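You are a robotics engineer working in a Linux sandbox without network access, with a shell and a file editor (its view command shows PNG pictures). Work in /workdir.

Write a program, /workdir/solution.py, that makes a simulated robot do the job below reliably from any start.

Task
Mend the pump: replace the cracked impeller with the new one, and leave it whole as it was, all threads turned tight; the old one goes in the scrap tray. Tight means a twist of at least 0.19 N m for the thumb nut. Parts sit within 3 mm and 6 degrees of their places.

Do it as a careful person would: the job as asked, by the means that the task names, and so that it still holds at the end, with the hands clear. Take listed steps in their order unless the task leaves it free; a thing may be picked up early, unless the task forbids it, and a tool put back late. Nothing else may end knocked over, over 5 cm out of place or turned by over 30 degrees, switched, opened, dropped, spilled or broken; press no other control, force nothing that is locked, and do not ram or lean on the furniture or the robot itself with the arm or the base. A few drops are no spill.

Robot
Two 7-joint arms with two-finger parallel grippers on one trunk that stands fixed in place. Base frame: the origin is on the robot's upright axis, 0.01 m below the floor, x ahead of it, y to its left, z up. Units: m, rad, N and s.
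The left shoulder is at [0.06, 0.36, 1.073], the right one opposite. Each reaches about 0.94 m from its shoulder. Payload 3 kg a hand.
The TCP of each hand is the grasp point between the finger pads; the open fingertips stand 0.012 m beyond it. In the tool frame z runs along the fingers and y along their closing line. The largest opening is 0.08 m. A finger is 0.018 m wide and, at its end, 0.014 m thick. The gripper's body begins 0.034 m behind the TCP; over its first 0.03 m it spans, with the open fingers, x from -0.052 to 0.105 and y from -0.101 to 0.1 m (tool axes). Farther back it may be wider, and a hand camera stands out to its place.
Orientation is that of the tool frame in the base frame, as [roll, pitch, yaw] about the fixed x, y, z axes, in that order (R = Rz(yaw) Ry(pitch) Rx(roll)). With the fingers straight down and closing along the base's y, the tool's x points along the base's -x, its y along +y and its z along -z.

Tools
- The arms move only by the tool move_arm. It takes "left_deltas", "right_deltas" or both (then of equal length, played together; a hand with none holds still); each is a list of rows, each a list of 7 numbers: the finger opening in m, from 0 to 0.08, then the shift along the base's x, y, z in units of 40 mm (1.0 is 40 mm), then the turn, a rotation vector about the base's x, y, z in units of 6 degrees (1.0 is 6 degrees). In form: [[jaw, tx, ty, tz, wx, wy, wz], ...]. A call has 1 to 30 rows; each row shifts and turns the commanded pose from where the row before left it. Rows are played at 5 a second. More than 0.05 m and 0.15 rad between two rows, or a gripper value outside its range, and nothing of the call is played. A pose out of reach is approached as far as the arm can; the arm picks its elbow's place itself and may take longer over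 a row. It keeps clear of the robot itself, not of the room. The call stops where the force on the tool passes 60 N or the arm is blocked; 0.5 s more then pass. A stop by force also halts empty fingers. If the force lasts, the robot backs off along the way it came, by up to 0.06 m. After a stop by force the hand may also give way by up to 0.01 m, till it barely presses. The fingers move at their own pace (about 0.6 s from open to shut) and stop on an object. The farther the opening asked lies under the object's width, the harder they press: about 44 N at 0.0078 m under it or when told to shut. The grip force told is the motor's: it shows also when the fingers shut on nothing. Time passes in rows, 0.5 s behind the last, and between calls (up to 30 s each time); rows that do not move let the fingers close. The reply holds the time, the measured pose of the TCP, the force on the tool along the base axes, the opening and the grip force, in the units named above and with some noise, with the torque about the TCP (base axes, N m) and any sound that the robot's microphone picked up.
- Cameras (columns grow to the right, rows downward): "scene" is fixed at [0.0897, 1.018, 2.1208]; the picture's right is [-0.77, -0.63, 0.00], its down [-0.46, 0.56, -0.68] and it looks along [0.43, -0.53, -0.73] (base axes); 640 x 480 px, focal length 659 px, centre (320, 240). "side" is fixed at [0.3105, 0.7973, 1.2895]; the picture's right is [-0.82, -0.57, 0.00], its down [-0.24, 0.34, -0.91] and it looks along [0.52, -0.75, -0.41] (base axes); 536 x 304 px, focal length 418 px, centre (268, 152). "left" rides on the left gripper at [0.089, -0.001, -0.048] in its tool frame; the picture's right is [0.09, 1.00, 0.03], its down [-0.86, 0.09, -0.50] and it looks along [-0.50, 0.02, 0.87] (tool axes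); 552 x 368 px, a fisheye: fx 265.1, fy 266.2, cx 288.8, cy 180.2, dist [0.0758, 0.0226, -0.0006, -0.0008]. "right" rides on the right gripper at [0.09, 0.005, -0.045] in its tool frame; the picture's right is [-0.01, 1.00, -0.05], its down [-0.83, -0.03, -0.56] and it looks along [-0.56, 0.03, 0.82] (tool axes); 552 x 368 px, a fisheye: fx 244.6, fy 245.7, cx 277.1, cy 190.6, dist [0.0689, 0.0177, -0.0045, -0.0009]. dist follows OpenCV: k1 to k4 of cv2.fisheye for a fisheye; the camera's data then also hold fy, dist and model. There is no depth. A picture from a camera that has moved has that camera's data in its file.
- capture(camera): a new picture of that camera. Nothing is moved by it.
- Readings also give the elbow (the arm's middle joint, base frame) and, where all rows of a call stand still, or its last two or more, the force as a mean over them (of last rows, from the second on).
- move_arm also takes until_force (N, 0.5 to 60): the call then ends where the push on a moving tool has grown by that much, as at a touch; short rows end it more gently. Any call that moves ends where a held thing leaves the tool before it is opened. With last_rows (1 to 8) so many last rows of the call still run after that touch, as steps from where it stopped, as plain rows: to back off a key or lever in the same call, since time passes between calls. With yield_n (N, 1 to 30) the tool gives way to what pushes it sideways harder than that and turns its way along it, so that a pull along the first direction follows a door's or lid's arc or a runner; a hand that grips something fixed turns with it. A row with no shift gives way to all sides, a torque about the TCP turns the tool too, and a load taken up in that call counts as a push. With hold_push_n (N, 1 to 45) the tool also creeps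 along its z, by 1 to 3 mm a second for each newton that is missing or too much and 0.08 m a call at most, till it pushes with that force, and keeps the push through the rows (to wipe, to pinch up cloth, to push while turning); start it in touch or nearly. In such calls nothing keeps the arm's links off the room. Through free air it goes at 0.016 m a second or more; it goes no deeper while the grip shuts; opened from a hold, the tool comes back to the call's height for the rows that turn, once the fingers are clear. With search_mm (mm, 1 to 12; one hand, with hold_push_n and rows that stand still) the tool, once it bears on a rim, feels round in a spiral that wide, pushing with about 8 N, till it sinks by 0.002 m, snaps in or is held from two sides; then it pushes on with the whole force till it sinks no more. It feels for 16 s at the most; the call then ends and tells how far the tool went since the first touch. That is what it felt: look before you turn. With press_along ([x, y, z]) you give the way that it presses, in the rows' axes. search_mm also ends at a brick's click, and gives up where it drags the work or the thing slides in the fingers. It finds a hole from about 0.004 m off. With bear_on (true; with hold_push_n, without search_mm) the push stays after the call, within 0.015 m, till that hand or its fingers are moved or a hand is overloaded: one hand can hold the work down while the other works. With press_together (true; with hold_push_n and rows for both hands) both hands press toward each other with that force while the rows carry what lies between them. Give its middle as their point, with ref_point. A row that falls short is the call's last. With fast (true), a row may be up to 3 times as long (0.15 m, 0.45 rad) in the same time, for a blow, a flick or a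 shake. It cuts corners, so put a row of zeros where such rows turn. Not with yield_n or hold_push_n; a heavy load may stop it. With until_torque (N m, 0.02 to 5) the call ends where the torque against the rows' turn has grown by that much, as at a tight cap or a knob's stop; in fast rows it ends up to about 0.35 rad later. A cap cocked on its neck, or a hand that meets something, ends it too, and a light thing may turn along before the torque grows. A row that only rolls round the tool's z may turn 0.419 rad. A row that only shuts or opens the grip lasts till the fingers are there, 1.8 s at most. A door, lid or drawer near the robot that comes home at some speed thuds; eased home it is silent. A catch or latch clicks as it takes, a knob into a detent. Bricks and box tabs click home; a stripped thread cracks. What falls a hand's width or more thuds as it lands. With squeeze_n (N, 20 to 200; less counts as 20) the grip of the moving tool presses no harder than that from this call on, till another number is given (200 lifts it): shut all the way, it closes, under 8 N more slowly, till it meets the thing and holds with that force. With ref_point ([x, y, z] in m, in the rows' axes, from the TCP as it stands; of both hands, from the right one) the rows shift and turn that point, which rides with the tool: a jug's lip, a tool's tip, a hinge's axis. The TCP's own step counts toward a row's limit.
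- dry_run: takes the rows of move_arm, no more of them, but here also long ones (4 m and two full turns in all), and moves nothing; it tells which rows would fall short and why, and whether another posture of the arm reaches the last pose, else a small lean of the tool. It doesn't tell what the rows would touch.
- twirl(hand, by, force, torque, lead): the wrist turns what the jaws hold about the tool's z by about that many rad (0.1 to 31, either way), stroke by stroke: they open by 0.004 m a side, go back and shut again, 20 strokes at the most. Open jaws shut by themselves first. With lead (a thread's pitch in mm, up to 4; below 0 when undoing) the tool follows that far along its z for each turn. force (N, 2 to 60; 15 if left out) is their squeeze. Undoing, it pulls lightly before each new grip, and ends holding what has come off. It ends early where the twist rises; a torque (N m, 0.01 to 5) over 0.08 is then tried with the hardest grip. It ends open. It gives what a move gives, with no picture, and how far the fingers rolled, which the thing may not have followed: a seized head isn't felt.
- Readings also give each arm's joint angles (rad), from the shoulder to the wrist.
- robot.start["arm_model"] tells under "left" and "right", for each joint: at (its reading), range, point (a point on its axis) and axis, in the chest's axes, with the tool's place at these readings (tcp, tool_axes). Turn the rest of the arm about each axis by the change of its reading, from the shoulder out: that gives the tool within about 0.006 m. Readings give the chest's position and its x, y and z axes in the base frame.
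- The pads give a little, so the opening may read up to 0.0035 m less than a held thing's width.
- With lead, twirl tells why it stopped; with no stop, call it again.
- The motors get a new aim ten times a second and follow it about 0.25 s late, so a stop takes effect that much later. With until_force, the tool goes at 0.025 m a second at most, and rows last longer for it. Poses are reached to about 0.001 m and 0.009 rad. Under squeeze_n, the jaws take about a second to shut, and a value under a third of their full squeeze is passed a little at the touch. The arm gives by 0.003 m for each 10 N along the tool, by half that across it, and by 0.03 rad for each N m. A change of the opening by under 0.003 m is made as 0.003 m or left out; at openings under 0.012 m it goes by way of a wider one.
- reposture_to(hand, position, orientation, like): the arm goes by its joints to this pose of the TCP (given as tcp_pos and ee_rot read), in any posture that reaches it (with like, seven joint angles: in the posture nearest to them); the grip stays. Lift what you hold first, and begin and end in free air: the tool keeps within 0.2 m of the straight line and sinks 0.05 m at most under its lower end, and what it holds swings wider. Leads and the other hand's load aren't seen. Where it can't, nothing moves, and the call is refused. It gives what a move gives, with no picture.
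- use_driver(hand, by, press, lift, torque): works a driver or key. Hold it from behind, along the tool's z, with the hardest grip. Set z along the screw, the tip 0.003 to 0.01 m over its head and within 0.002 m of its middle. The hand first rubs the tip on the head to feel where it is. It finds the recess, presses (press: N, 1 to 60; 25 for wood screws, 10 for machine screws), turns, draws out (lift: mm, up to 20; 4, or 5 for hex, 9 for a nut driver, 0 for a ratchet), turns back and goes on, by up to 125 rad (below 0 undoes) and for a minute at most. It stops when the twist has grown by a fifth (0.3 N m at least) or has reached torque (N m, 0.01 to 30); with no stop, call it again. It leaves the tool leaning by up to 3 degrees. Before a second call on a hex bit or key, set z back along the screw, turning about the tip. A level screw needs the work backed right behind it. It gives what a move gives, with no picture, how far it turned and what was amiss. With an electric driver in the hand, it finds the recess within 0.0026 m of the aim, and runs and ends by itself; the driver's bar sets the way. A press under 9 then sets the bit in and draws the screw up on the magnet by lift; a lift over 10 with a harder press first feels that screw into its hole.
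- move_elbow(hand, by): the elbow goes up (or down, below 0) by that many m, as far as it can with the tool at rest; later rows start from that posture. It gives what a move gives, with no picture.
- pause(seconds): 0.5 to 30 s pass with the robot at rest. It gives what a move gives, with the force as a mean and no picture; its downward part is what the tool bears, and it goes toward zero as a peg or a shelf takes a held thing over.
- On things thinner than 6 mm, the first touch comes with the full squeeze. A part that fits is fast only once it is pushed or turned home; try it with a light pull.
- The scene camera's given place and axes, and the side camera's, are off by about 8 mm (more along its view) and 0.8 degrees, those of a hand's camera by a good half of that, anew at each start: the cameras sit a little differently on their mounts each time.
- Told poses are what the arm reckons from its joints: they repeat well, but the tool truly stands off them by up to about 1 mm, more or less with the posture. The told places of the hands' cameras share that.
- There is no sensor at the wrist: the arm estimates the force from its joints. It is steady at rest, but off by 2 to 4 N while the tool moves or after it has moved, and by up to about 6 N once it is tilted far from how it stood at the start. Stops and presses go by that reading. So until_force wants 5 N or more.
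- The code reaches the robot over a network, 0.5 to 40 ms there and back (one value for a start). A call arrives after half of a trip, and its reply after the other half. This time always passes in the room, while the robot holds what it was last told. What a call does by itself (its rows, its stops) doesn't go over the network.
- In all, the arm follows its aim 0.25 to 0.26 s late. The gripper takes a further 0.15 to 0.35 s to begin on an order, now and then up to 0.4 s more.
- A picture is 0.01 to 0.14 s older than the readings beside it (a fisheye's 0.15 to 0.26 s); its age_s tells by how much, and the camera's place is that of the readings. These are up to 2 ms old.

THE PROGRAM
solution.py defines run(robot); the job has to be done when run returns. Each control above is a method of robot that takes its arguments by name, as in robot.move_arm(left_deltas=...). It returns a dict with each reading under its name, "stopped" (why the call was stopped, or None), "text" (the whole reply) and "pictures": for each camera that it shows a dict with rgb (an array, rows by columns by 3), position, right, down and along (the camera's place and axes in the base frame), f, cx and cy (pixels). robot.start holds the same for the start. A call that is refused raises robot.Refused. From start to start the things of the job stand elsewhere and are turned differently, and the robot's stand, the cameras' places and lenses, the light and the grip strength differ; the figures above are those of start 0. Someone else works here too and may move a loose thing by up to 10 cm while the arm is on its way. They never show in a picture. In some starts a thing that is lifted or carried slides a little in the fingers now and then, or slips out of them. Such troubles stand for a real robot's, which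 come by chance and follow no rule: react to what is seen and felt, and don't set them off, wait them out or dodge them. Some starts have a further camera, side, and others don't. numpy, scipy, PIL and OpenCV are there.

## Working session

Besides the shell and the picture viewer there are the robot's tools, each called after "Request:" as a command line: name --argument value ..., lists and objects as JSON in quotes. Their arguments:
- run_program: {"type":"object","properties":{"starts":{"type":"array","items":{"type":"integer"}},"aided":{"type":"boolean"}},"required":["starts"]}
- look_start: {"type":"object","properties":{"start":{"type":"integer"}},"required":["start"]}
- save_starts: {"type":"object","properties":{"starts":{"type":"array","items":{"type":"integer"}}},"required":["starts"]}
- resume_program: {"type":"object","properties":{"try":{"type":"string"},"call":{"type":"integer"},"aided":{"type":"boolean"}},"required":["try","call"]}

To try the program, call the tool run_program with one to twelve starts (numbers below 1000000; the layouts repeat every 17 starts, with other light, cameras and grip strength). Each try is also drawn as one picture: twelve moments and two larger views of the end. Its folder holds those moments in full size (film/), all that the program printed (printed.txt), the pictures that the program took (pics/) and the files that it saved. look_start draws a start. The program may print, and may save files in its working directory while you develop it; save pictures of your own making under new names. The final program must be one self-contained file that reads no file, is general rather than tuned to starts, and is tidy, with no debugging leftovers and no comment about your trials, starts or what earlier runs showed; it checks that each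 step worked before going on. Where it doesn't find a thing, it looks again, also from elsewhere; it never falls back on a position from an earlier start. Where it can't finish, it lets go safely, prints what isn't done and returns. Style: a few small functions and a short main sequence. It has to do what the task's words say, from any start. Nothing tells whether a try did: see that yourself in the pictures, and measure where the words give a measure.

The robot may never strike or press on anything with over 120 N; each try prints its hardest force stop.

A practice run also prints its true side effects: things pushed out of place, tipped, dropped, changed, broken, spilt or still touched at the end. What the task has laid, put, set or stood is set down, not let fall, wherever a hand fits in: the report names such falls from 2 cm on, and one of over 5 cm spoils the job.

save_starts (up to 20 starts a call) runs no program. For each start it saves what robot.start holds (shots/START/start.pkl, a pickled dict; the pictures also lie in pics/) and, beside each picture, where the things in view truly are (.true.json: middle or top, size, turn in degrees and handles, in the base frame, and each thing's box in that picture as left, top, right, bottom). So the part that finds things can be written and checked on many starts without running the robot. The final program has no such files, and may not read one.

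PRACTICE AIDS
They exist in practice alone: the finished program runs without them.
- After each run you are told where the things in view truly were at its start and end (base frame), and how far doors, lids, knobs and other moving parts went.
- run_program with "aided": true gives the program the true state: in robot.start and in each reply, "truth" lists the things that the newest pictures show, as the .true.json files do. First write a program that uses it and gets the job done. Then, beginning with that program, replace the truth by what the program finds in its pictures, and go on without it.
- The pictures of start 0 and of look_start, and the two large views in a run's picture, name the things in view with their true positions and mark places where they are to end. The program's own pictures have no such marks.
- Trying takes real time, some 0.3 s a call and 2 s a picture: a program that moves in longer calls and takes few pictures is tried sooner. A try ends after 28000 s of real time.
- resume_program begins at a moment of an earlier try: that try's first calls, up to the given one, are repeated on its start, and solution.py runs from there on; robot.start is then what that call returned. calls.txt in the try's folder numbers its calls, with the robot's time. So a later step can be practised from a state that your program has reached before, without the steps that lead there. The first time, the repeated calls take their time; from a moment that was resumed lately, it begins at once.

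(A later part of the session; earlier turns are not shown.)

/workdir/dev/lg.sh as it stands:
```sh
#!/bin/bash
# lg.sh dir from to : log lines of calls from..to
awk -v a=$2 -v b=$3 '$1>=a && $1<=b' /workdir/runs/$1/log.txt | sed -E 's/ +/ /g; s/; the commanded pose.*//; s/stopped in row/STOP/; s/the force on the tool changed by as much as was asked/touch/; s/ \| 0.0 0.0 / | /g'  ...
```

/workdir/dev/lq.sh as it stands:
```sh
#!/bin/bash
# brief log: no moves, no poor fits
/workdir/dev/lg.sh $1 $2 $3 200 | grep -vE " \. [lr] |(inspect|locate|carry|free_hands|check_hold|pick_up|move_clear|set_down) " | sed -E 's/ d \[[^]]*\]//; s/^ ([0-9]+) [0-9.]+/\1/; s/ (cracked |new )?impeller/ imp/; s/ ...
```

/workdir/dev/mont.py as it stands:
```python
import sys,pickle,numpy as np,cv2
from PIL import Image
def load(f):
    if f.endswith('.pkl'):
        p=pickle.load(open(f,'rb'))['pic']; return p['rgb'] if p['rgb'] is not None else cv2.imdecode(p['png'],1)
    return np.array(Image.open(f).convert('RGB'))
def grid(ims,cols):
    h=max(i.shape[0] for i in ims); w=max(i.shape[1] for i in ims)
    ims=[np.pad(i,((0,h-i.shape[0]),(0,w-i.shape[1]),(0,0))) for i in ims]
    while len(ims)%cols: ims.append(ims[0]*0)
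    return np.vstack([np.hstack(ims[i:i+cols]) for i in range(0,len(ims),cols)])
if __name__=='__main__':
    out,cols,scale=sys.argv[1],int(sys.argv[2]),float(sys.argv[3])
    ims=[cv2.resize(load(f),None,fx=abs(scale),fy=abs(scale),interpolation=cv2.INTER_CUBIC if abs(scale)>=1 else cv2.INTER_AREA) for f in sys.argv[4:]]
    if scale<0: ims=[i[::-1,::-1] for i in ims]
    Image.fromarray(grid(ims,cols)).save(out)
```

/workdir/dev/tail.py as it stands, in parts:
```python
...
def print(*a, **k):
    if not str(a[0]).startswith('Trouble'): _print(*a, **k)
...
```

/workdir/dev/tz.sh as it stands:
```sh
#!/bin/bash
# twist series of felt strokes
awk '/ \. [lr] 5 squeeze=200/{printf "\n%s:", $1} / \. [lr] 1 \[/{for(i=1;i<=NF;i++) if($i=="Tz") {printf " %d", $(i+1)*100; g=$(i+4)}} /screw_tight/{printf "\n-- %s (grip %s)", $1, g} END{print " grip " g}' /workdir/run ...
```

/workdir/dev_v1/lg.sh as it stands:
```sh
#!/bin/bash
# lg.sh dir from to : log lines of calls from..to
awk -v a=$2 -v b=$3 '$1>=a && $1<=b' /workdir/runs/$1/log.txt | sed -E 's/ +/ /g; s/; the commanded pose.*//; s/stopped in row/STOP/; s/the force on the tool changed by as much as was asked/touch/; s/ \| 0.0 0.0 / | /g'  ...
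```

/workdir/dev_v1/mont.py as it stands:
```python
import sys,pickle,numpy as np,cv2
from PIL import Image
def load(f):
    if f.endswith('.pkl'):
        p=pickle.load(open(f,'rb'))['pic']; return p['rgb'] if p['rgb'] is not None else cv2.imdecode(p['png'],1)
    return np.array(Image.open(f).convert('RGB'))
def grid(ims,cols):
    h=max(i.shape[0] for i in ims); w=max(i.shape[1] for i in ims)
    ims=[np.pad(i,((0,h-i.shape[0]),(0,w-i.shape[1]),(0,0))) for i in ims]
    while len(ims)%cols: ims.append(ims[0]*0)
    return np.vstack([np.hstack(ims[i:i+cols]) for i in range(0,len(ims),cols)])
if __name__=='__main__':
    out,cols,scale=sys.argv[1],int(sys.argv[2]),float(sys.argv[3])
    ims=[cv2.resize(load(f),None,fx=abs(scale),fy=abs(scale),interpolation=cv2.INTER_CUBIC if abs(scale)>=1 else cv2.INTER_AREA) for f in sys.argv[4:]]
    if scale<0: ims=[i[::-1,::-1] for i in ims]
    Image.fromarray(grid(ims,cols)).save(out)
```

```bash
cd /workdir && dev/tz.sh 019_start111 | head -20; dev/lg.sh 019_start111 215 250 150
```

```text
-- 221 (grip ) -8 2 -11 -9 1 6 4 1 8 4 11 16 7 13 3 -6 -8 0 -2 8 22 14 15 25 43 48 53 48 21
-- 289 (grip 36.8) -2 2 5 2 9 2 -2 -7 0 -2 7 16 8 10 -14 -13 -2 -1 -13 2 4 0 28 47 65 grip 36.9
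 215 478.4 TRUE thumb nut [615. 24. 822.] foot 0.814 yaw -8.0 tilt 0
 215 478.4 fit (v44) [614.8 24.7 813.6 | -0.2 0.2 1.7] d [0.3 0.4 0.0] L 0.88
 215 478.4 fit (v44) [614.7 24.7 813.6 | -0.1 0.4 1.8] d [0.1 0.4 0.1] L 0.88
 215 478.4 insert left nut
 215 478.4 carry right [728.7 28.0 932.6 | 0.2 0.2 107.2]
 216 483.3 . r 21 [728.7 27.2 933.0] F [ 1.1 0.4 -0.3] Tz -0.01 w 24.6 37.2 
 216 483.3 check_hold right
 217 483.3 TRUE thumb nut [729. 27. 925.] foot 0.917 yaw 97.0 tilt 0
 217 483.3 TRUE thumb nut [ 654. -167. 807.] foot 0.799 yaw 15.0 tilt 0
 217 483.3 fit (v45) [728.3 27.8 916.5 | 0.2 -0.1 107.2] d [-0.1 0.6 0.1] L 0.86
 217 483.3 fit (v45) [728.3 27.7 916.6 | -0.1 -0.1 107.2] d [-0.1 0.5 0.2] L 0.83
 217 483.3 fit (v45) [744.3 -22.0 882.1 | -72.8] d [0.5 -0.0 0.0] L 0.82
 217 483.3 fit (v45) [728.9 28.0 888.3 | -72.8] d [-0.1 0.1 0.0] L 0.00
 218 484.6 . r 3 until_f=18 [729.2 27.5 922.9] F [ 0.5 -0.3 -0.4] Tz 0.01 w 24.6 37.3 
 219 486.8 . r 9 until_f=6 [729.2 27.4 909.5] F [-0.1 0.4 -0.6] Tz 0.03 w 24.6 37.0 STOP 8 (right hand): touch
 219 486.8 lower right -> -0.001226
 220 488.9 . r 8 [729.2 27.4 909.2] F [-1.7 0.6 0.2] Tz -0.08 w 24.6 36.5 
 221 490.1 . r 1 squeeze=200 [729.5 27.2 909.5] F [0.2 0.8 0. ] Tz -0.04 w 34.4 0.1 
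 221 490.1 screw_tight right left nut [728.8 28.0 906.3 | 107.2]
 222 491.0 . r 2 [728.8 27.6 906.0] F [ 0.2 1. -0.5] Tz 0.01 w 34.4 0.1 
 223 500.7 . r 30 squeeze=30 [729.4 27.9 906.2] F [ 2.4 -0.6 0.3] Tz 0.03 w 24.8 28.8 
 224 501.6 . r 2 [729.4 27.9 906.2] F [ 2.2 -0.8 0.5] Tz 0.03 w 24.8 29.1 
 225 512.3 . r 30 squeeze=30 [728.9 27.2 906.0] F [ 0.9 1. -1.3] Tz -0.21 w 25.0 29.1 
 226 513.3 . r 2 [728.9 27.2 906.0] F [ 0.3 1.6 -1. ] Tz -0.2 w 24.8 28.9 
 227 523.2 . r 30 squeeze=30 [728.1 26.8 905.5] F [-4.7 -1.3 0.3] Tz -0.08 w 24.4 29.4 
 228 524.1 . r 2 [728.1 26.8 905.5] F [-2. -0.8 0. ] Tz -0.06 w 24.4 29.4 
 229 534.4 . r 30 squeeze=30 [728.0 27.0 905.5] F [-3.8 -1.7 0.7] Tz -0.11 w 25.0 29.5 
 230 535.4 . r 2 [728.0 27.0 905.5] F [-4.2 -1.5 1.5] Tz -0.05 w 25.0 29.3 
 231 545.7 . r 30 squeeze=30 [727.7 27.0 905.8] F [-6. -2.3 0.3] Tz 0.12 w 24.6 29.1 
 232 546.6 . r 2 [727.7 27.0 905.8] F [-5.7 -1.2 0. ] Tz 0.12 w 24.6 29.1 
 233 557.0 . r 30 squeeze=30 [727.5 27.2 906.0] F [-4.1 -2.5 0.7] Tz 0.05 w 24.6 28.9 
 234 558.0 . r 2 [727.6 27.2 906.0] F [-2.3 -1.7 0.4] Tz 0.05 w 24.6 28.5 
 235 560.3 . r 6 squeeze=200 [728.0 27.5 905.9] F [0.9 1. 1.3] Tz 0.02 w 34.7 0.0 
 236 561.0 . r 1 [728.2 27.2 906.8] F [1. 0.7 0.8] Tz -0.08 w 34.7 0.2 
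 237 561.8 . r 1 [728.2 27.4 906.2] F [ 2.1 0. -0.1] Tz 0.02 w 34.7 0.1 
 238 562.5 . r 1 [728.5 26.9 906.0] F [ 1.2 -0.9 0.5] Tz -0.11 w 34.7 0.1 
 239 563.3 . r 1 [728.4 27.5 906.1] F [ 0.1 1. -0.5] Tz -0.09 w 34.7 0.1 
 240 564.0 . r 1 [728.4 27.1 906.1] F [-0.2 0.2 -1.2] Tz 0.01 w 34.7 0.1 
 241 564.8 . r 1 [728.6 28.0 905.9] F [ 0.1 1.3 -1.6] Tz 0.06 w 34.7 0.0 
 242 565.5 . r 1 [728.6 27.6 907.2] F [ 0.5 1.5 -1.3] Tz 0.04 w 34.7 0.1 
 243 566.2 . r 1 [728.3 27.7 906.4] F [ 0.6 0.5 -0.6] Tz 0.01 w 34.7 0.1 
 244 566.9 . r 1 [728.3 27.5 906.2] F [-0.3 1. -0.7] Tz 0.08 w 34.7 0.0 
 245 567.6 . r 1 [728.2 27.7 906.2] F [-0.6 0.3 -0.6] Tz 0.04 w 34.7 0.1 
 246 568.4 . r 1 [728.4 27.3 906.1] F [ 0.2 -0.9 0.8] Tz 0.11 w 34.7 0.1 
 247 569.1 . r 1 [728.5 27.3 906.1] F [0.4 0.1 0.9] Tz 0.16 w 34.7 0.1 
 248 569.8 . r 1 [728.4 27.7 906.2] F [0.5 0.2 1.2] Tz 0.07 w 34.7 0.0 
 249 570.7 . r 2 [728.4 27.6 905.9] F [0.4 0.2 1.2] Tz 0.08 w 34.7 0.1 
 250 573.2 . r 6 squeeze=200 [728.1 27.8 906.1] F [ 0.4 1.5 -0.3] Tz 0.05 w 24.8 37.2 
```

```bash
cd /workdir && sed -i 's/\[lr\] 5 squeeze/[lr] 6 squeeze/' dev/tz.sh && cat > dev/tz2.sh <<'E'
#!/bin/bash
# number of felt strokes, idle stroke and last strokes of each tightening
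for d in /workdir/runs/$1_start*; do echo "== ${d##*start}"; /workdir/dev/tz.sh ${d##*/} | awk '/^--/{if(n)print n-1" | " l2 " | " l1; n=0; first=""; l1=""; next} NF>2{n++; if(n==1)first=$0; l3=l2; l2=l1; l1=$0} END{print n-1" | " l2 " | " l1}'; done
E
chmod +x dev/tz2.sh; dev/tz2.sh 019; for s in 101 103 106 107 109 111 112 113 114 115 116 117; do echo -n "$s: "; grep -E "comes_free|unscrew" runs/019_start$s/log.txt | awk '/unscrew/{if(n)printf n" "; n=0} /comes_free/{n++} END{print n}'; done
```

```text
== 101
8 | 393: 49 19 14 -13 45 47 11 -10 27 39 34 11 22 | 408: 11 32 27 11 24 27 21 8 28 46 33 27 25
8 | 565: 25 35 -4 1 26 37 31 -7 16 39 34 -2 19 | 580: 26 36 33 -4 17 36 38 16 25 28 37 -10 -16 grip 48.4
== 103
9 | 358: -8 -8 2 -12 13 12 -4 9 1 -3 -8 2 -2 | 373: 8 -5 28 38 65
9 | 537: -2 4 -3 -3 2 -1 -4 8 6 25 12 43 31 | 552: 52 36 16 19 56 39 grip 44.0
== 106
7 | 385: 24 16 31 17 21 18 19 39 24 21 19 20 16 | 400: 28 8 10 27 13 13 31 42 26 76 57 87
7 | 539: 16 6 25 18 14 25 30 31 19 31 24 10 28 | 554: 13 24 31 40 19 16 28 42 63 62 64 grip 62.7
== 107
4 | 269: -8 -4 -8 -2 2 11 0 3 1 0 11 40 40 | 284: 20 41 61
4 | 478: 11 -1 -6 2 2 -5 5 7 2 7 20 25 16 | 493: 32 62 72 grip 60.2
== 109
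8 | 334: -5 -13 28 14 14 3 18 20 15 9 2 32 7 | 349: 8 -11 24 27 3 0 8 12 14 12 -15 24 25
7 | 491: 39 26 3 -3 9 31 2 -2 -13 30 2 -13 -18 | 506: -6 28 20 2 -9 31 16 -12 -24 13 -15 -2 -12 grip 41.8
== 111
2 | 250: 13 3 -6 -8 0 -2 8 22 14 15 25 43 48 | 265: 53 48 21
1 | 303: -2 2 5 2 9 2 -2 -7 0 -2 7 16 8 | 318: 10 -14 -13 -2 -1 -13 2 4 0 28 47 65 grip 36.9
== 112
4 | 282: -9 -4 -4 -8 -7 -3 -10 -3 -8 1 -3 4 28 | 297: 37 47 28
4 | 388: -11 -10 -7 -5 -8 -9 -11 -2 -1 -11 -7 3 19 | 403: 8 28 20 33 56 grip 50.2
== 113
4 | 309: 3 10 4 -3 -7 4 -12 15 -6 15 43 40 14 | 324: 16 38 55 51
4 | 411: -14 -4 -1 -6 6 15 6 -13 12 10 38 28 41 | 426: 65 41 45 grip 48.7
== 114
8 | 342: -6 -5 2 5 3 -8 3 2 2 2 1 -4 -11 | 357: 6 10 14 8 17 44 36 53 56
8 | 510: 14 18 19 12 9 18 7 4 7 8 -2 -1 0 | 525: 1 11 8 7 4 25 15 38 46 77 grip 37.1
== 115
4 | 270: 14 20 24 28 10 8 -4 1 8 -10 -6 -6 -20 | 285: 11 26 28 54 34 30 24 37 51 39 34 35 68
5 | 401: 55 37 17 -13 28 44 32 3 24 42 32 0 10 | 416: 33 49 31 4 27 49 24 11 10 56 41 13 -4 grip 41.2
== 116
8 | 392: 36 40 27 25 28 45 21 20 28 42 24 8 1 | 407: 17 46 25 28 21 42 19 21 22 48 48 18 4
7 | 549: 6 14 16 28 63 31 35 5 47 42 26 22 32 | 564: 50 42 41 17 62 40 36 grip 43.6
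== 117
3 | 274: 11 6 16 11 9 10 18 -1 3 4 12 21 38 | 289: 36 42 62 78
3 | 364: -13 -6 -5 10 10 10 17 3 16 8 19 31 41 | 379: 56 48 32 grip 63.2
101: 10 8
103: 9 9
106: 9 9
107: 7 7
109: 7 7
111: 7 7
112: 7 7
113: 8 7
114: 9 9
115: 7 7
116: 8 8
117: 7 7
```

```bash
cd /workdir && for s in 109 101 116 115; do echo "== $s"; dev/tz.sh 019_start$s | grep -v '^$'; done
```

```text
== 109
-- 215 (grip )
229: -14 1 -1 -17 -19 -13 -5 0 -18 -11 -6 8 2
244: -10 -5 -1 -8 -22 -22 -20 -11 1 -7 -16 -13 -12
259: -17 -13 -14 -12 -15 -10 -7 1 -14 -10 -9 -14 -23
274: -17 -14 -6 -3 -5 -8 -1 -7 7 -6 -9 -6 -5
289: -14 0 -14 -17 -6 -19 -11 5 -4 -13 -13 -28 -18
304: -4 -7 -10 -13 -1 5 -2 -2 -1 -12 -8 17 28
319: 24 21 19 11 -2 -7 15 18 18 -12 17 30 31
334: -5 -13 28 14 14 3 18 20 15 9 2 32 7
349: 8 -11 24 27 3 0 8 12 14 12 -15 24 25
-- 387 (grip 40.8)
401: -13 -19 -1 -3 0 -7 -19 0 -13 0 -6 -18 -25
416: -9 -4 -7 -14 -15 1 -11 -16 -7 -13 -8 -2 -11
431: -2 -12 -13 -21 -21 -16 -7 -2 -5 -11 -3 -4 -8
446: -15 -18 1 -4 -8 -6 -16 -24 -16 -21 -20 -27 -16
461: -3 -9 -7 -20 -10 -11 2 -1 -1 -4 0 -8 -16
476: -15 -4 -4 2 -13 -24 -18 -12 -23 -17 15 25 26
491: 39 26 3 -3 9 31 2 -2 -13 30 2 -13 -18
506: -6 28 20 2 -9 31 16 -12 -24 13 -15 -2 -12 grip 41.8
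== 101
-- 274 (grip )
288: 4 9 8 5 0 -4 -4 20 -15 -1 4 -2 2
303: 13 -6 2 2 4 -1 10 -6 -3 -5 7 -2 1
318: 0 9 -10 -1 0 4 13 -1 13 -16 -10 2 1
333: -10 2 -2 9 -15 5 22 -6 -5 0 16 16 18
348: 2 -2 -14 15 15 7 13 28 10 0 -17 11 9
363: -17 11 12 -2 2 0 9 6 -3 3 8 6 17
378: 3 12 -1 -1 -6 19 15 6 -7 23 33 22 19
393: 49 19 14 -13 45 47 11 -10 27 39 34 11 22
408: 11 32 27 11 24 27 21 8 28 46 33 27 25
-- 446 (grip 47.6)
460: 6 18 -2 -2 16 3 3 8 4 0 -6 7 14
475: -4 4 -2 6 15 19 7 2 -11 12 3 0 13
490: 14 10 8 16 -2 12 9 -9 -1 18 14 5 15
505: -1 -5 4 4 -5 -4 12 -11 -7 15 12 7 13
520: 7 -12 -3 -2 -5 -1 -6 0 8 2 9 -4 5
535: 23 -1 -6 0 -2 -9 12 20 7 9 18 4 12
550: 0 -1 9 -2 1 -5 15 8 -5 14 30 45 30
565: 25 35 -4 1 26 37 31 -7 16 39 34 -2 19
580: 26 36 33 -4 17 36 38 16 25 28 37 -10 -16 grip 48.4
== 116
-- 273 (grip )
287: 15 14 19 11 16 8 -5 5 17 -2 17 8 6
302: 4 5 -3 7 11 5 -2 -3 3 10 10 10 21
317: -10 23 13 4 10 16 -5 0 7 2 16 10 4
332: 14 2 12 18 9 6 3 -1 3 -1 9 17 12
347: 7 0 7 15 16 12 -5 2 -6 0 11 10 3
362: -1 0 13 10 -4 3 -8 1 14 5 -2 24 35
377: 25 8 17 43 50 32 16 10 30 52 21 20 15
392: 36 40 27 25 28 45 21 20 28 42 24 8 1
407: 17 46 25 28 21 42 19 21 22 48 48 18 4
-- 445 (grip 44.1)
459: 17 4 12 3 5 2 1 16 13 5 7 -8 15
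474: -6 -1 12 -8 1 -3 14 16 4 15 8 18 26
489: 11 30 7 10 17 8 1 0 5 8 13 8 20
504: 12 14 21 26 1 5 22 -2 1 9 -9 6 -2
519: 9 22 14 16 13 13 9 -2 -3 12 22 -3 -2
534: 6 5 2 0 7 5 10 7 2 4 9 21 7
549: 6 14 16 28 63 31 35 5 47 42 26 22 32
564: 50 42 41 17 62 40 36 grip 43.6
== 115
-- 211 (grip )
225: 4 11 16 10 -2 -1 8 3 -4 2 13 20 11
240: 1 -3 5 10 16 0 11 4 14 9 13 10 7
255: -4 -1 -6 1 7 -4 -7 -2 7 10 12 8 7
270: 14 20 24 28 10 8 -4 1 8 -10 -6 -6 -20
285: 11 26 28 54 34 30 24 37 51 39 34 35 68
-- 327 (grip 41.4)
341: 4 1 -2 14 12 19 12 11 12 13 8 -6 -2
356: 20 14 13 4 6 5 -3 13 11 14 16 7 5
371: 1 1 1 5 17 14 9 11 5 17 12 3 6
386: 24 13 12 12 8 24 33 42 56 38 4 -5 11
401: 55 37 17 -13 28 44 32 3 24 42 32 0 10
416: 33 49 31 4 27 49 24 11 10 56 41 13 -4 grip 41.2
```

```bash
cd /workdir && grep -lE "sight_part new.* 0\.(4[0-9]|5[0-2])[0-9]* " runs/019*/log.txt; dev/lq.sh 019_start117 20 200 130 | grep -vE "lower|comes_free|best_|close_on" | head -90
```

```text
runs/019_start117/log.txt
21 sight_part imp (v8) ([681 125 796 | 102 71 -16] 0.6467 31.2)
23 fit (v9) [678 124 797 | 97 80 -10] L 0.41
25 fit (v9 v10) [680 125 797 | 100 75 -13] L 0.29
25 sight_part imp (v9 v10) ([685 119 785 | 1 1 -1] 0.4932 57.58)
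27 fit (v11) [685 119 785 | 0 1 -1] L 0.48
29 fit (v11 v12) [685 119 785 | 0 1 -1] L 0.51
29 sight_part imp (v11 v12) ([685 119 785 | 1 1 1] 0.5139 64.61)
29 sight_tray v8 ([870 91 785 | 20] 0.8843 2764)
31 sight_tray v13 ([872 91 785 | 20] 0.9444 2861)
31 draw_near pump
33 fit (v14) [791 250 864 | -56] L 0.80
33 put_aside nut
35 fit (v15) [791 249 864 | -56] L 0.71
35 take_off nut
40 unscrew left nut [761 294 889 | -56]
64 TRUE nut [761. 295. 901.] foot 0.892 yaw 123 tilt 0
64 fit (v16) [760 296 894 | -0 -0 -55] L 0.88
66 TRUE nut [712. 363. 820.] foot 0.812 yaw 123 tilt 0
66 fit (v17) [711 364 813 | 0 -0 -56] L 0.94
70 put_aside nut
72 TRUE nut [712. 363. 792.] foot 0.783 yaw 123 tilt 0
72 TRUE nut [822. 206. 877.] foot 0.869 yaw -55 tilt 0
72 fit (v18) [712 363 783 | -0 0 -56] L 0.95
72 put_aside nut
74 fit (v19) [791 250 864 | -55] L 0.81
74 take_off nut
79 unscrew left nut [822 206 889 | -55]
103 TRUE nut [821. 206. 900.] foot 0.892 yaw 121 tilt 0
103 fit (v20) [820 206 893 | -0 0 -55] L 0.90
105 TRUE nut [711. 64. 819.] foot 0.811 yaw 151 tilt 0
105 fit (v21) [710 64 812 | -0 -0 -25] L 0.88
109 put_aside nut
111 TRUE nut [712. 363. 792.] foot 0.783 yaw 123 tilt 0
111 TRUE nut [711. 64. 792.] foot 0.783 yaw 150 tilt 0
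111 fit (v22) [711 64 784 | -0 0 -25] L 0.94
111 put_aside cover
113 fit (v23) [791 249 864 | -56] L 0.71
113 take_off cover
120 TRUE pump cover [791. 249. 909.] foot 0.889 yaw -56 tilt 0
120 fit (v24) [791 249 890 | 0 0 -55] L 0.71
122 TRUE pump cover [551. 175. 821.] foot 0.801 yaw -56 tilt 0
122 fit (v25) [551 175 802 | 0 0 -55] L 0.78
126 put_aside cover
128 TRUE pump cover [551. 175. 793.] foot 0.773 yaw -56 tilt 0
128 fit (v26) [551 174 774 | -0 -0 -55] L 0.76
128 scrap imp
130 sight_tray v27 ([871 91 785 | 20] 0.9239 2838)
132 fit (v28) [791 249 864 | -55] L 0.84
132 take_off imp
140 TRUE imp [791. 250. 886.] foot 0.868 yaw -56 tilt 0
140 fit (v29) [790 249 869 | 0 0 -56] L 0.72
142 TRUE imp [851. 107. 844.] foot 0.815 yaw -69 tilt 24
142 fit (v30) [857 110 828 | 8 -22 -69] L 0.63
147 scrap imp
149 TRUE imp [860. 112. 806.] foot 0.788 yaw -68 tilt 0
149 sight_tray v31 ([871 92 785 | 20] 0.9272 2150)
151 fit (v32) [857 112 804 | 10 -23 -68] L 0.22
153 fit (v32 v33) [857 112 803 | 9 -23 -69] L 0.19
153 sight_part imp (v32 v33) ([860 111 788 | 0 0 1] 0.7192 126.2)
153 mount imp
155 fit (v34) [686 119 784 | -0 1 1] L 0.48
157 fit (v34 v35) [686 119 784 | 0 1 1] L 0.49
157 sight_part imp (v34 v35) ([686 119 784 | 0 1 0] 0.4874 56.98)
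159 fit (v36) [686 119 784 | -0 1 0] L 0.48
161 fit (v36 v37) [686 119 784 | 0 1 1] L 0.49
161 sight_part imp (v36 v37) ([686 119 784 | 0 1 1] 0.4899 57.53)
163 fit (v38) [793 250 845 | 1 1 -55] L 0.01
165 fit (v38 v39) [794 249 845 | 0 0 -55] L 0.01
165 sight_part imp (v38 v39) ([685 119 784 | 0 0 -0] 0.5068 60.81)
167 fit (v40) [686 119 783 | 1 0 -0] L 0.64
169 fit (v40 v41) [686 118 784 | 1 1 -1] L 0.55
169 sight_part imp (v40 v41) ([686 118 784 | 1 1 -1] 0.5471 74.38)
171 fit (v40 v41 v42) [685 119 784 | -0 1 -1] L 0.53
177 TRUE imp [686. 120. 826.] foot 0.808 yaw -41 tilt 0
177 fit (v43) [685 119 809 | -0 1 -1] L 0.65
177 insert imp
179 TRUE imp [792. 250. 918.] foot 0.899 yaw -21 tilt 1
179 fit (v44) [791 249 901 | -0 -0 18] L 0.54
188 mount imp
190 TRUE imp [792. 250. 861.] foot 0.843 yaw -21 tilt 0
190 fit (v45) [791 249 864 | -55] L 0.83
190 mount cover
192 fit (v46) [551 174 774 | -0 -0 -55] L 0.78
194 fit (v46 v47) [551 174 774 | -0 -0 -56] L 0.70
200 TRUE pump cover [551. 175. 817.] foot 0.798 yaw -56 tilt 0
200 fit (v48) [550 175 798 | 0 -0 -55] L 0.79
200 insert cover
```

```bash
cd /workdir/dev && cat sv.py lib.py t11.py; python sv.py 019_start117:34:new 019_start117:35:new 019_start117:40:new 019_start117:45:new 019_start117:8:new 019_start117:43:new
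```

```text
# sv.py run_dir:view:part[:size] ... shows the last logged fit that used this view
from lib import *
ims=[]
for a in sys.argv[1:]:
    d,n,who,*size=a.split(':'); d='/workdir/runs/'+d; size=int(size[0]) if size else 80
    L=[l for l in open(d+'/log.txt') if re.search(r'\bv%s\b'%n,l) and '[' in l and ('pump' in who)==('sight_pump' in l)]
    lk=lambda l: float((re.search(r'L ([\d.]+)',l) or re.search(r'\] ([\d.e-]+) ',l))[1])
    p=np.array(re.search(r'\[(.*?)\]',max(L,key=lk))[1].replace('|','').split(),float); p=np.r_[p[:3]/1e3,np.radians(p[3:])]
    v=loadv(f'{d}/v{int(n):03d}.pkl'); b=bench_of(v); part=part_of(b,who)
    im,m=show(v,b.shape_of(part),p,250/size,size); ims.append(cv2.resize(im,(250,250)))
    e=np.sum(m.weight*np.exp(-(m.offset/1.2)**4))/m.count; print(a,'L %.2f edge %.2f'%(m.likeness(),e))
save(ims,min(4,len(ims)),'/workdir/v/a.png')
import sys,pickle,glob,re,os
sys.path.insert(0,'/workdir/dev')
for _f in sorted(glob.glob('/workdir/dev/p[0-9]_*.py')): exec(compile(open(_f).read(),_f,'exec'))
from mont import grid
from PIL import Image
np.set_printoptions(precision=4,suppress=True,linewidth=170)
def loadv(f,mount=None):
    d=pickle.load(open(f,'rb'))
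    if d['pic']['rgb'] is None: d['pic']['rgb']=cv2.imdecode(d['pic']['png'],1)
    pose=d['pose'] if 'pose' in d else pose_from(d['pos'],d['R']@FINGERS_DOWN)
    if pose.shape==(3,3):
        l=[l for l in open(os.path.dirname(f)+'/log.txt')]; n=int(f[-7:-4]); i=next(i for i,x in enumerate(l) if re.search(r'v%d\b'%n,x))
        pose=pose_from(np.array(re.search(r'\[(.*?)\] F',next(x for x in l[i::-1] if '] F' in x))[1].split(),float)/1e3,pose)
    d['hand']=pose
    v=View(d['pic'],pose,float(d.get('width',0.08)),d.get('mount',np.zeros(6)) if mount is None else mount); v.truth=d.get('truth'); v.side=d.get('side'); v.d=d
    return v
def tr(v,name): return [t if 'centre' in t else dict(t,centre=t['top'],foot_top_z=[t['top'][2]-.004,0]) for t in v.truth if t['name']==name]
def tpose(t): return pose_at([*t['centre'][:2],t['foot_top_z'][0]],np.radians(t['yaw']))
def draw(v,sets,s=3,size=None,centre=None):
    im=cv2.resize(v.picture['rgb'],None,fx=s,fy=s,interpolation=cv2.INTER_CUBIC)
    for px,col in sets:
        for p in px: cv2.circle(im,tuple(int(round(q)) for q in (p+0.5)*s-0.5),1 if s>1.5 else 0,col,-1)
    if size:
        c=((centre if centre is not None else sets[0][0].mean(0))*s).astype(int); w=int(size*s/2)
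        im=np.pad(im,((w,w),(w,w),(0,0))); c=np.clip(c,0,np.array(im.shape[1::-1])-2*w); im=im[c[1]:c[1]+2*w,c[0]:c[0]+2*w]
    return im[::-1,::-1]
def save(ims,cols,f='v/a.png'): Image.fromarray(grid(ims,cols)).save(f)

import types,os
def bench_of(v):
    st=v.d['state']; start=pickle.load(open(sorted(glob.glob('/workdir/shots/*/start.pkl'))[0],'rb'))
    b=Bench(types.SimpleNamespace(start=start)); b.resize(st['scale']); b.board,b.board_half=st['board'],st['half']
    for p,(n,pose,m) in zip((b.pump,b.tray,*b.pump_parts),st['parts']):
        p.pose=pose; p.mounted=bool(m) if isinstance(m,(bool,np.bool_)) else m is not None
    b.tray.shape=[block(*2*np.array(st.get('tray',[.045,.062])),0,.022)]
    b.arms.sort(key=lambda a:a.side!=st.get('first',v.side))
    return b

def show(v,shape,pose,s=2,size=None):
    m=Match(v,shape,pose,3); good=m.weight*np.exp(-(m.offset/1.2)**4)>.5
    return draw(v,[(m.pixels[m.visible&good],(0,255,0)),(m.pixels[m.visible&~good],(255,0,0))],s,size,m.pixels.mean(0)), m
def part_of(b,name): return next(p for p in (b.pump,b.tray,*b.pump_parts) if name in p.name)
def load_with_blind(f):
    v=loadv(f); b=bench_of(v); st=v.d['state']
    if st['load']:
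        p=part_of(b,st['load']); v.blinds+=[(s,compose(v.d['hand'],st['hold'])) for s in p.shape]
    return v,b
# re-run every sight_part of aided runs and compare with the truth:  t11.py run [max per dir/part]
from lib import *
import time,collections
C=[]
for d in sorted(glob.glob(f'/workdir/runs/{sys.argv[1]}')):
    cnt=collections.Counter()
    for l in open(d+'/log.txt'):
        m=re.search(r'sight_part (.*?) \((v[\d v]+)\)',l)
        if m:
            ns=[int(x[1:]) for x in m[2].split()]; cnt[m[1],len(ns)]+=1
            if cnt[m[1],len(ns)]<=int(sys.argv[2]) and ns[0]>9: C.append((d,m[1],ns))
def work(c):
    d,name,ns=c; vs=[loadv(f'{d}/v{n:03d}.pkl') for n in ns]; b=bench_of(vs[-1]); part=part_of(b,name)
    g=grid_round(vs[0].d['hand'],.14,.14) if len(ns)>1 else grid_round(b.board[:3] - [0.1, 0, 0], *(b.board_half + [0.18, 0.2]))
    s=sight_part(b,part,vs,g); T=tr(vs[0],'thumb nut' if 'nut' in name else 'pump cover' if name=='cover' else name)
    mid=placed(corners_of(part.shape)[:,2].max()/2*UP,s.pose); t=min(T,key=lambda t:np.linalg.norm(t['centre']-mid),default=None)
    e=np.linalg.norm(t['centre']-mid)*1e3 if t else 999
    ok=(e<4 and abs(t['tilt']-np.degrees(tilt_of(s.pose)))<10) if len(ns)>1 else e<30
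    return name.split()[-1 if 'nut' in name else 0],len(ns),ok,round(s.likeness*100),'%s:%d'%(d.split('start')[-1],ns[0])+('' if ok or e>30 else '!e%d'%e)
if __name__=='__main__':
    from multiprocessing import Pool
    S=collections.defaultdict(list)
    for r in Pool(2).imap(work,C): S[r[:3]].append(r[3:])
    for k in sorted(S):
        v=sorted(S[k],reverse=not k[2]); print(*k,*['%d(%s)'%x if i<3 else x[0] for i,x in enumerate(v)])
019_start117:34:new L 0.48 edge 0.48
019_start117:35:new L 0.49 edge 0.50
019_start117:40:new L 0.64 edge 0.64
019_start117:45:new L 0.06 edge 0.08
019_start117:8:new L 0.00 edge 0.04
019_start117:43:new L 0.76 edge 0.76
```

View /workdir/v/a.png

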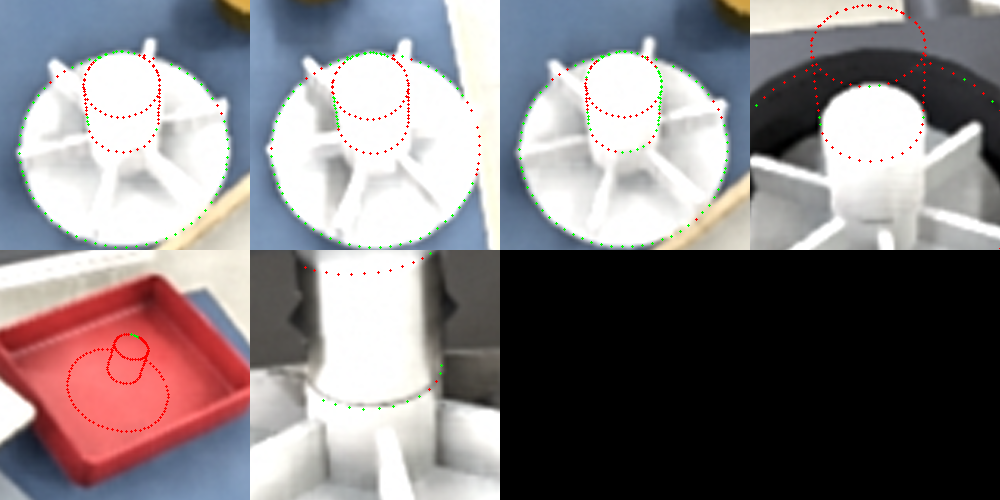

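```bash
cd /workdir && ls shots | tr '\n' ' '; cat > dev/light.py <<'E'
import sys,glob,pickle,numpy as np,cv2
rows=[]
for d in sorted(glob.glob('/workdir/shots/*'),key=lambda s:int(s.split('/')[-1])):
    n=int(d.split('/')[-1])
    if n<int(sys.argv[1]): continue
    s=pickle.load(open(d+'/start.pkl','rb'))
    side='right' if n%17 in (8,9,10) else 'left'
    im=np.float32(s['pictures'][side]['rgb']); light,dull=im.max(2),im.min(2); w=2*dull-light
    wb=np.median(im[w>=np.percentile(w,75)],axis=0); g=im.mean(2)
    rows.append((n,n%17,wb,(dull>250).mean(),np.median(abs(g-cv2.GaussianBlur(g,(0,0),1.5))),np.percentile(abs(cv2.Laplacian(cv2.GaussianBlur(g,(0,0),.6),cv2.CV_32F)),99)/wb.mean()))
for r in sorted(rows,key=lambda r:r[2].mean()): print('%d(%d) %s burnt %.2f noise %.1f sharp %.3f'%(r[0],r[1],r[2].astype(int),*r[3:]))
E
python dev/light.py 0
```

```text
0 1 10 11 12 13 14 15 16 17 18 19 2 20 21 22 23 24 25 26 27 28 29 3 30 31 32 33 38 4 44 5 50 6 7 8 9 0(0) [164 154 150] burnt 0.00 noise 0.8 sharp 0.123
5(5) [161 167 166] burnt 0.00 noise 0.8 sharp 0.290
30(13) [178 164 154] burnt 0.00 noise 1.7 sharp 0.271
29(12) [163 170 164] burnt 0.00 noise 1.0 sharp 0.186
21(4) [173 170 169] burnt 0.00 noise 1.2 sharp 0.153
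9(9) [178 172 169] burnt 0.00 noise 0.9 sharp 0.178
14(14) [192 171 167] burnt 0.00 noise 1.1 sharp 0.238
24(7) [176 184 171] burnt 0.00 noise 1.6 sharp 0.187
26(9) [188 189 179] burnt 0.00 noise 1.0 sharp 0.213
10(10) [191 194 180] burnt 0.00 noise 1.5 sharp 0.231
2(2) [192 197 181] burnt 0.00 noise 0.8 sharp 0.150
3(3) [202 190 186] burnt 0.00 noise 1.8 sharp 0.203
7(7) [193 197 196] burnt 0.00 noise 1.0 sharp 0.254
11(11) [198 207 184] burnt 0.00 noise 1.0 sharp 0.222
25(8) [207 198 185] burnt 0.00 noise 1.5 sharp 0.324
50(16) [213 199 178] burnt 0.00 noise 1.0 sharp 0.179
12(12) [212 195 184] burnt 0.00 noise 1.0 sharp 0.194
38(4) [196 209 187] burnt 0.00 noise 1.0 sharp 0.193
18(1) [190 202 204] burnt 0.00 noise 0.8 sharp 0.248
16(16) [220 199 180] burnt 0.00 noise 1.5 sharp 0.242
4(4) [203 204 195] burnt 0.00 noise 1.8 sharp 0.260
17(0) [194 203 206] burnt 0.00 noise 1.7 sharp 0.136
22(5) [210 201 202] burnt 0.00 noise 1.2 sharp 0.255
31(14) [216 207 191] burnt 0.00 noise 1.1 sharp 0.234
32(15) [221 206 189] burnt 0.00 noise 1.1 sharp 0.226
28(11) [217 204 199] burnt 0.00 noise 1.3 sharp 0.222
23(6) [215 204 207] burnt 0.00 noise 2.0 sharp 0.264
1(1) [218 212 201] burnt 0.00 noise 1.7 sharp 0.216
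8(8) [203 218 214] burnt 0.00 noise 1.0 sharp 0.243
27(10) [215 225 198] burnt 0.00 noise 1.6 sharp 0.139
20(3) [244 221 208] burnt 0.00 noise 1.8 sharp 0.120
33(16) [234 222 218] burnt 0.00 noise 1.9 sharp 0.168
13(13) [222 241 218] burnt 0.00 noise 1.0 sharp 0.240
6(6) [216 235 233] burnt 0.00 noise 1.6 sharp 0.138
19(2) [242 240 226] burnt 0.01 noise 1.0 sharp 0.264
15(15) [244 245 229] burnt 0.00 noise 1.1 sharp 0.278
44(10) [246 252 247] burnt 0.07 noise 0.9 sharp 0.191
```

Request:
save_starts --starts '[172,189,206,223,240,257,274,291,308,325,177,194,211,228,245,262,279,296,313,117]'

```text
shots/172: start.pkl, pics/000_scene.true.json, pics/000_right.true.json, pics/000_left.true.json, pics/000_side.true.json
shots/189: start.pkl, pics/000_scene.true.json, pics/000_right.true.json, pics/000_left.true.json, pics/000_side.true.json
shots/206: start.pkl, pics/000_scene.true.json, pics/000_right.true.json, pics/000_left.true.json, pics/000_side.true.json
shots/223: start.pkl, pics/000_scene.true.json, pics/000_right.true.json, pics/000_left.true.json, pics/000_side.true.json
shots/240: start.pkl, pics/000_scene.true.json, pics/000_right.true.json, pics/000_left.true.json, pics/000_side.true.json
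shots/257: start.pkl, pics/000_scene.true.json, pics/000_right.true.json, pics/000_left.true.json, pics/000_side.true.json
shots/274: start.pkl, pics/000_scene.true.json, pics/000_right.true.json, pics/000_left.true.json, pics/000_side.true.json
shots/291: start.pkl, pics/000_scene.true.json, pics/000_right.true.json, pics/000_left.true.json, pics/000_side.true.json
shots/308: start.pkl, pics/000_scene.true.json, pics/000_right.true.json, pics/000_left.true.json, pics/000_side.true.json
shots/325: start.pkl, pics/000_scene.true.json, pics/000_right.true.json, pics/000_left.true.json, pics/000_side.true.json
shots/177: start.pkl, pics/000_scene.true.json, pics/000_right.true.json, pics/000_left.true.json, pics/000_side.true.json
shots/194: start.pkl, pics/000_scene.true.json, pics/000_right.true.json, pics/000_left.true.json, pics/000_side.true.json
shots/211: start.pkl, pics/000_scene.true.json, pics/000_right.true.json, pics/000_left.true.json, pics/000_side.true.json
shots/228: start.pkl, pics/000_scene.true.json, pics/000_right.true.json, pics/000_left.true.json, pics/000_side.true.json
shots/245: start.pkl, pics/000_scene.true.json, pics/000_right.true.json, pics/000_left.true.json, pics/000_side.true.json
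shots/262: start.pkl, pics/000_scene.true.json, pics/000_right.true.json, pics/000_left.true.json, pics/000_side.true.json
shots/279: start.pkl, pics/000_scene.true.json, pics/000_right.true.json, pics/000_left.true.json, pics/000_side.true.json
shots/296: start.pkl, pics/000_scene.true.json, pics/000_right.true.json, pics/000_left.true.json, pics/000_side.true.json
shots/313: start.pkl, pics/000_scene.true.json, pics/000_right.true.json, pics/000_left.true.json, pics/000_side.true.json
shots/117: start.pkl, pics/000_scene.true.json, pics/000_right.true.json, pics/000_left.true.json, pics/000_side.true.json
```

```bash
cd /workdir && python dev/light.py 100
```

```text
262(7) [170 172 151] burnt 0.00 noise 1.1 sharp 0.185
313(7) [180 177 163] burnt 0.00 noise 1.0 sharp 0.222
257(2) [184 176 170] burnt 0.00 noise 1.4 sharp 0.197
325(2) [183 168 179] burnt 0.00 noise 1.1 sharp 0.200
177(7) [192 177 176] burnt 0.00 noise 1.7 sharp 0.326
240(2) [190 189 171] burnt 0.00 noise 0.9 sharp 0.122
194(7) [196 188 177] burnt 0.00 noise 1.3 sharp 0.196
206(2) [190 190 186] burnt 0.00 noise 1.1 sharp 0.258
308(2) [199 184 183] burnt 0.00 noise 1.2 sharp 0.232
245(7) [192 198 188] burnt 0.00 noise 1.3 sharp 0.150
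228(7) [199 197 191] burnt 0.00 noise 1.1 sharp 0.239
296(7) [199 200 195] burnt 0.00 noise 1.1 sharp 0.202
172(2) [203 213 204] burnt 0.00 noise 1.1 sharp 0.205
279(7) [213 209 199] burnt 0.00 noise 1.0 sharp 0.133
223(2) [218 219 208] burnt 0.00 noise 1.7 sharp 0.107
189(2) [224 215 211] burnt 0.00 noise 0.9 sharp 0.298
274(2) [241 232 221] burnt 0.00 noise 1.0 sharp 0.286
291(2) [253 254 235] burnt 0.02 noise 1.1 sharp 0.150
117(15) [255 255 253] burnt 0.16 noise 0.8 sharp 0.198
211(7) [255 255 255] burnt 0.28 noise 1.1 sharp 0.152
```

```bash
cd /workdir && python dev/mont.py v/a.png 2 -1 shots/211/pics/000_left.png shots/211/pics/000_right.png shots/291/pics/000_left.png shots/291/pics/000_right.png
```

```text
(no output)
```

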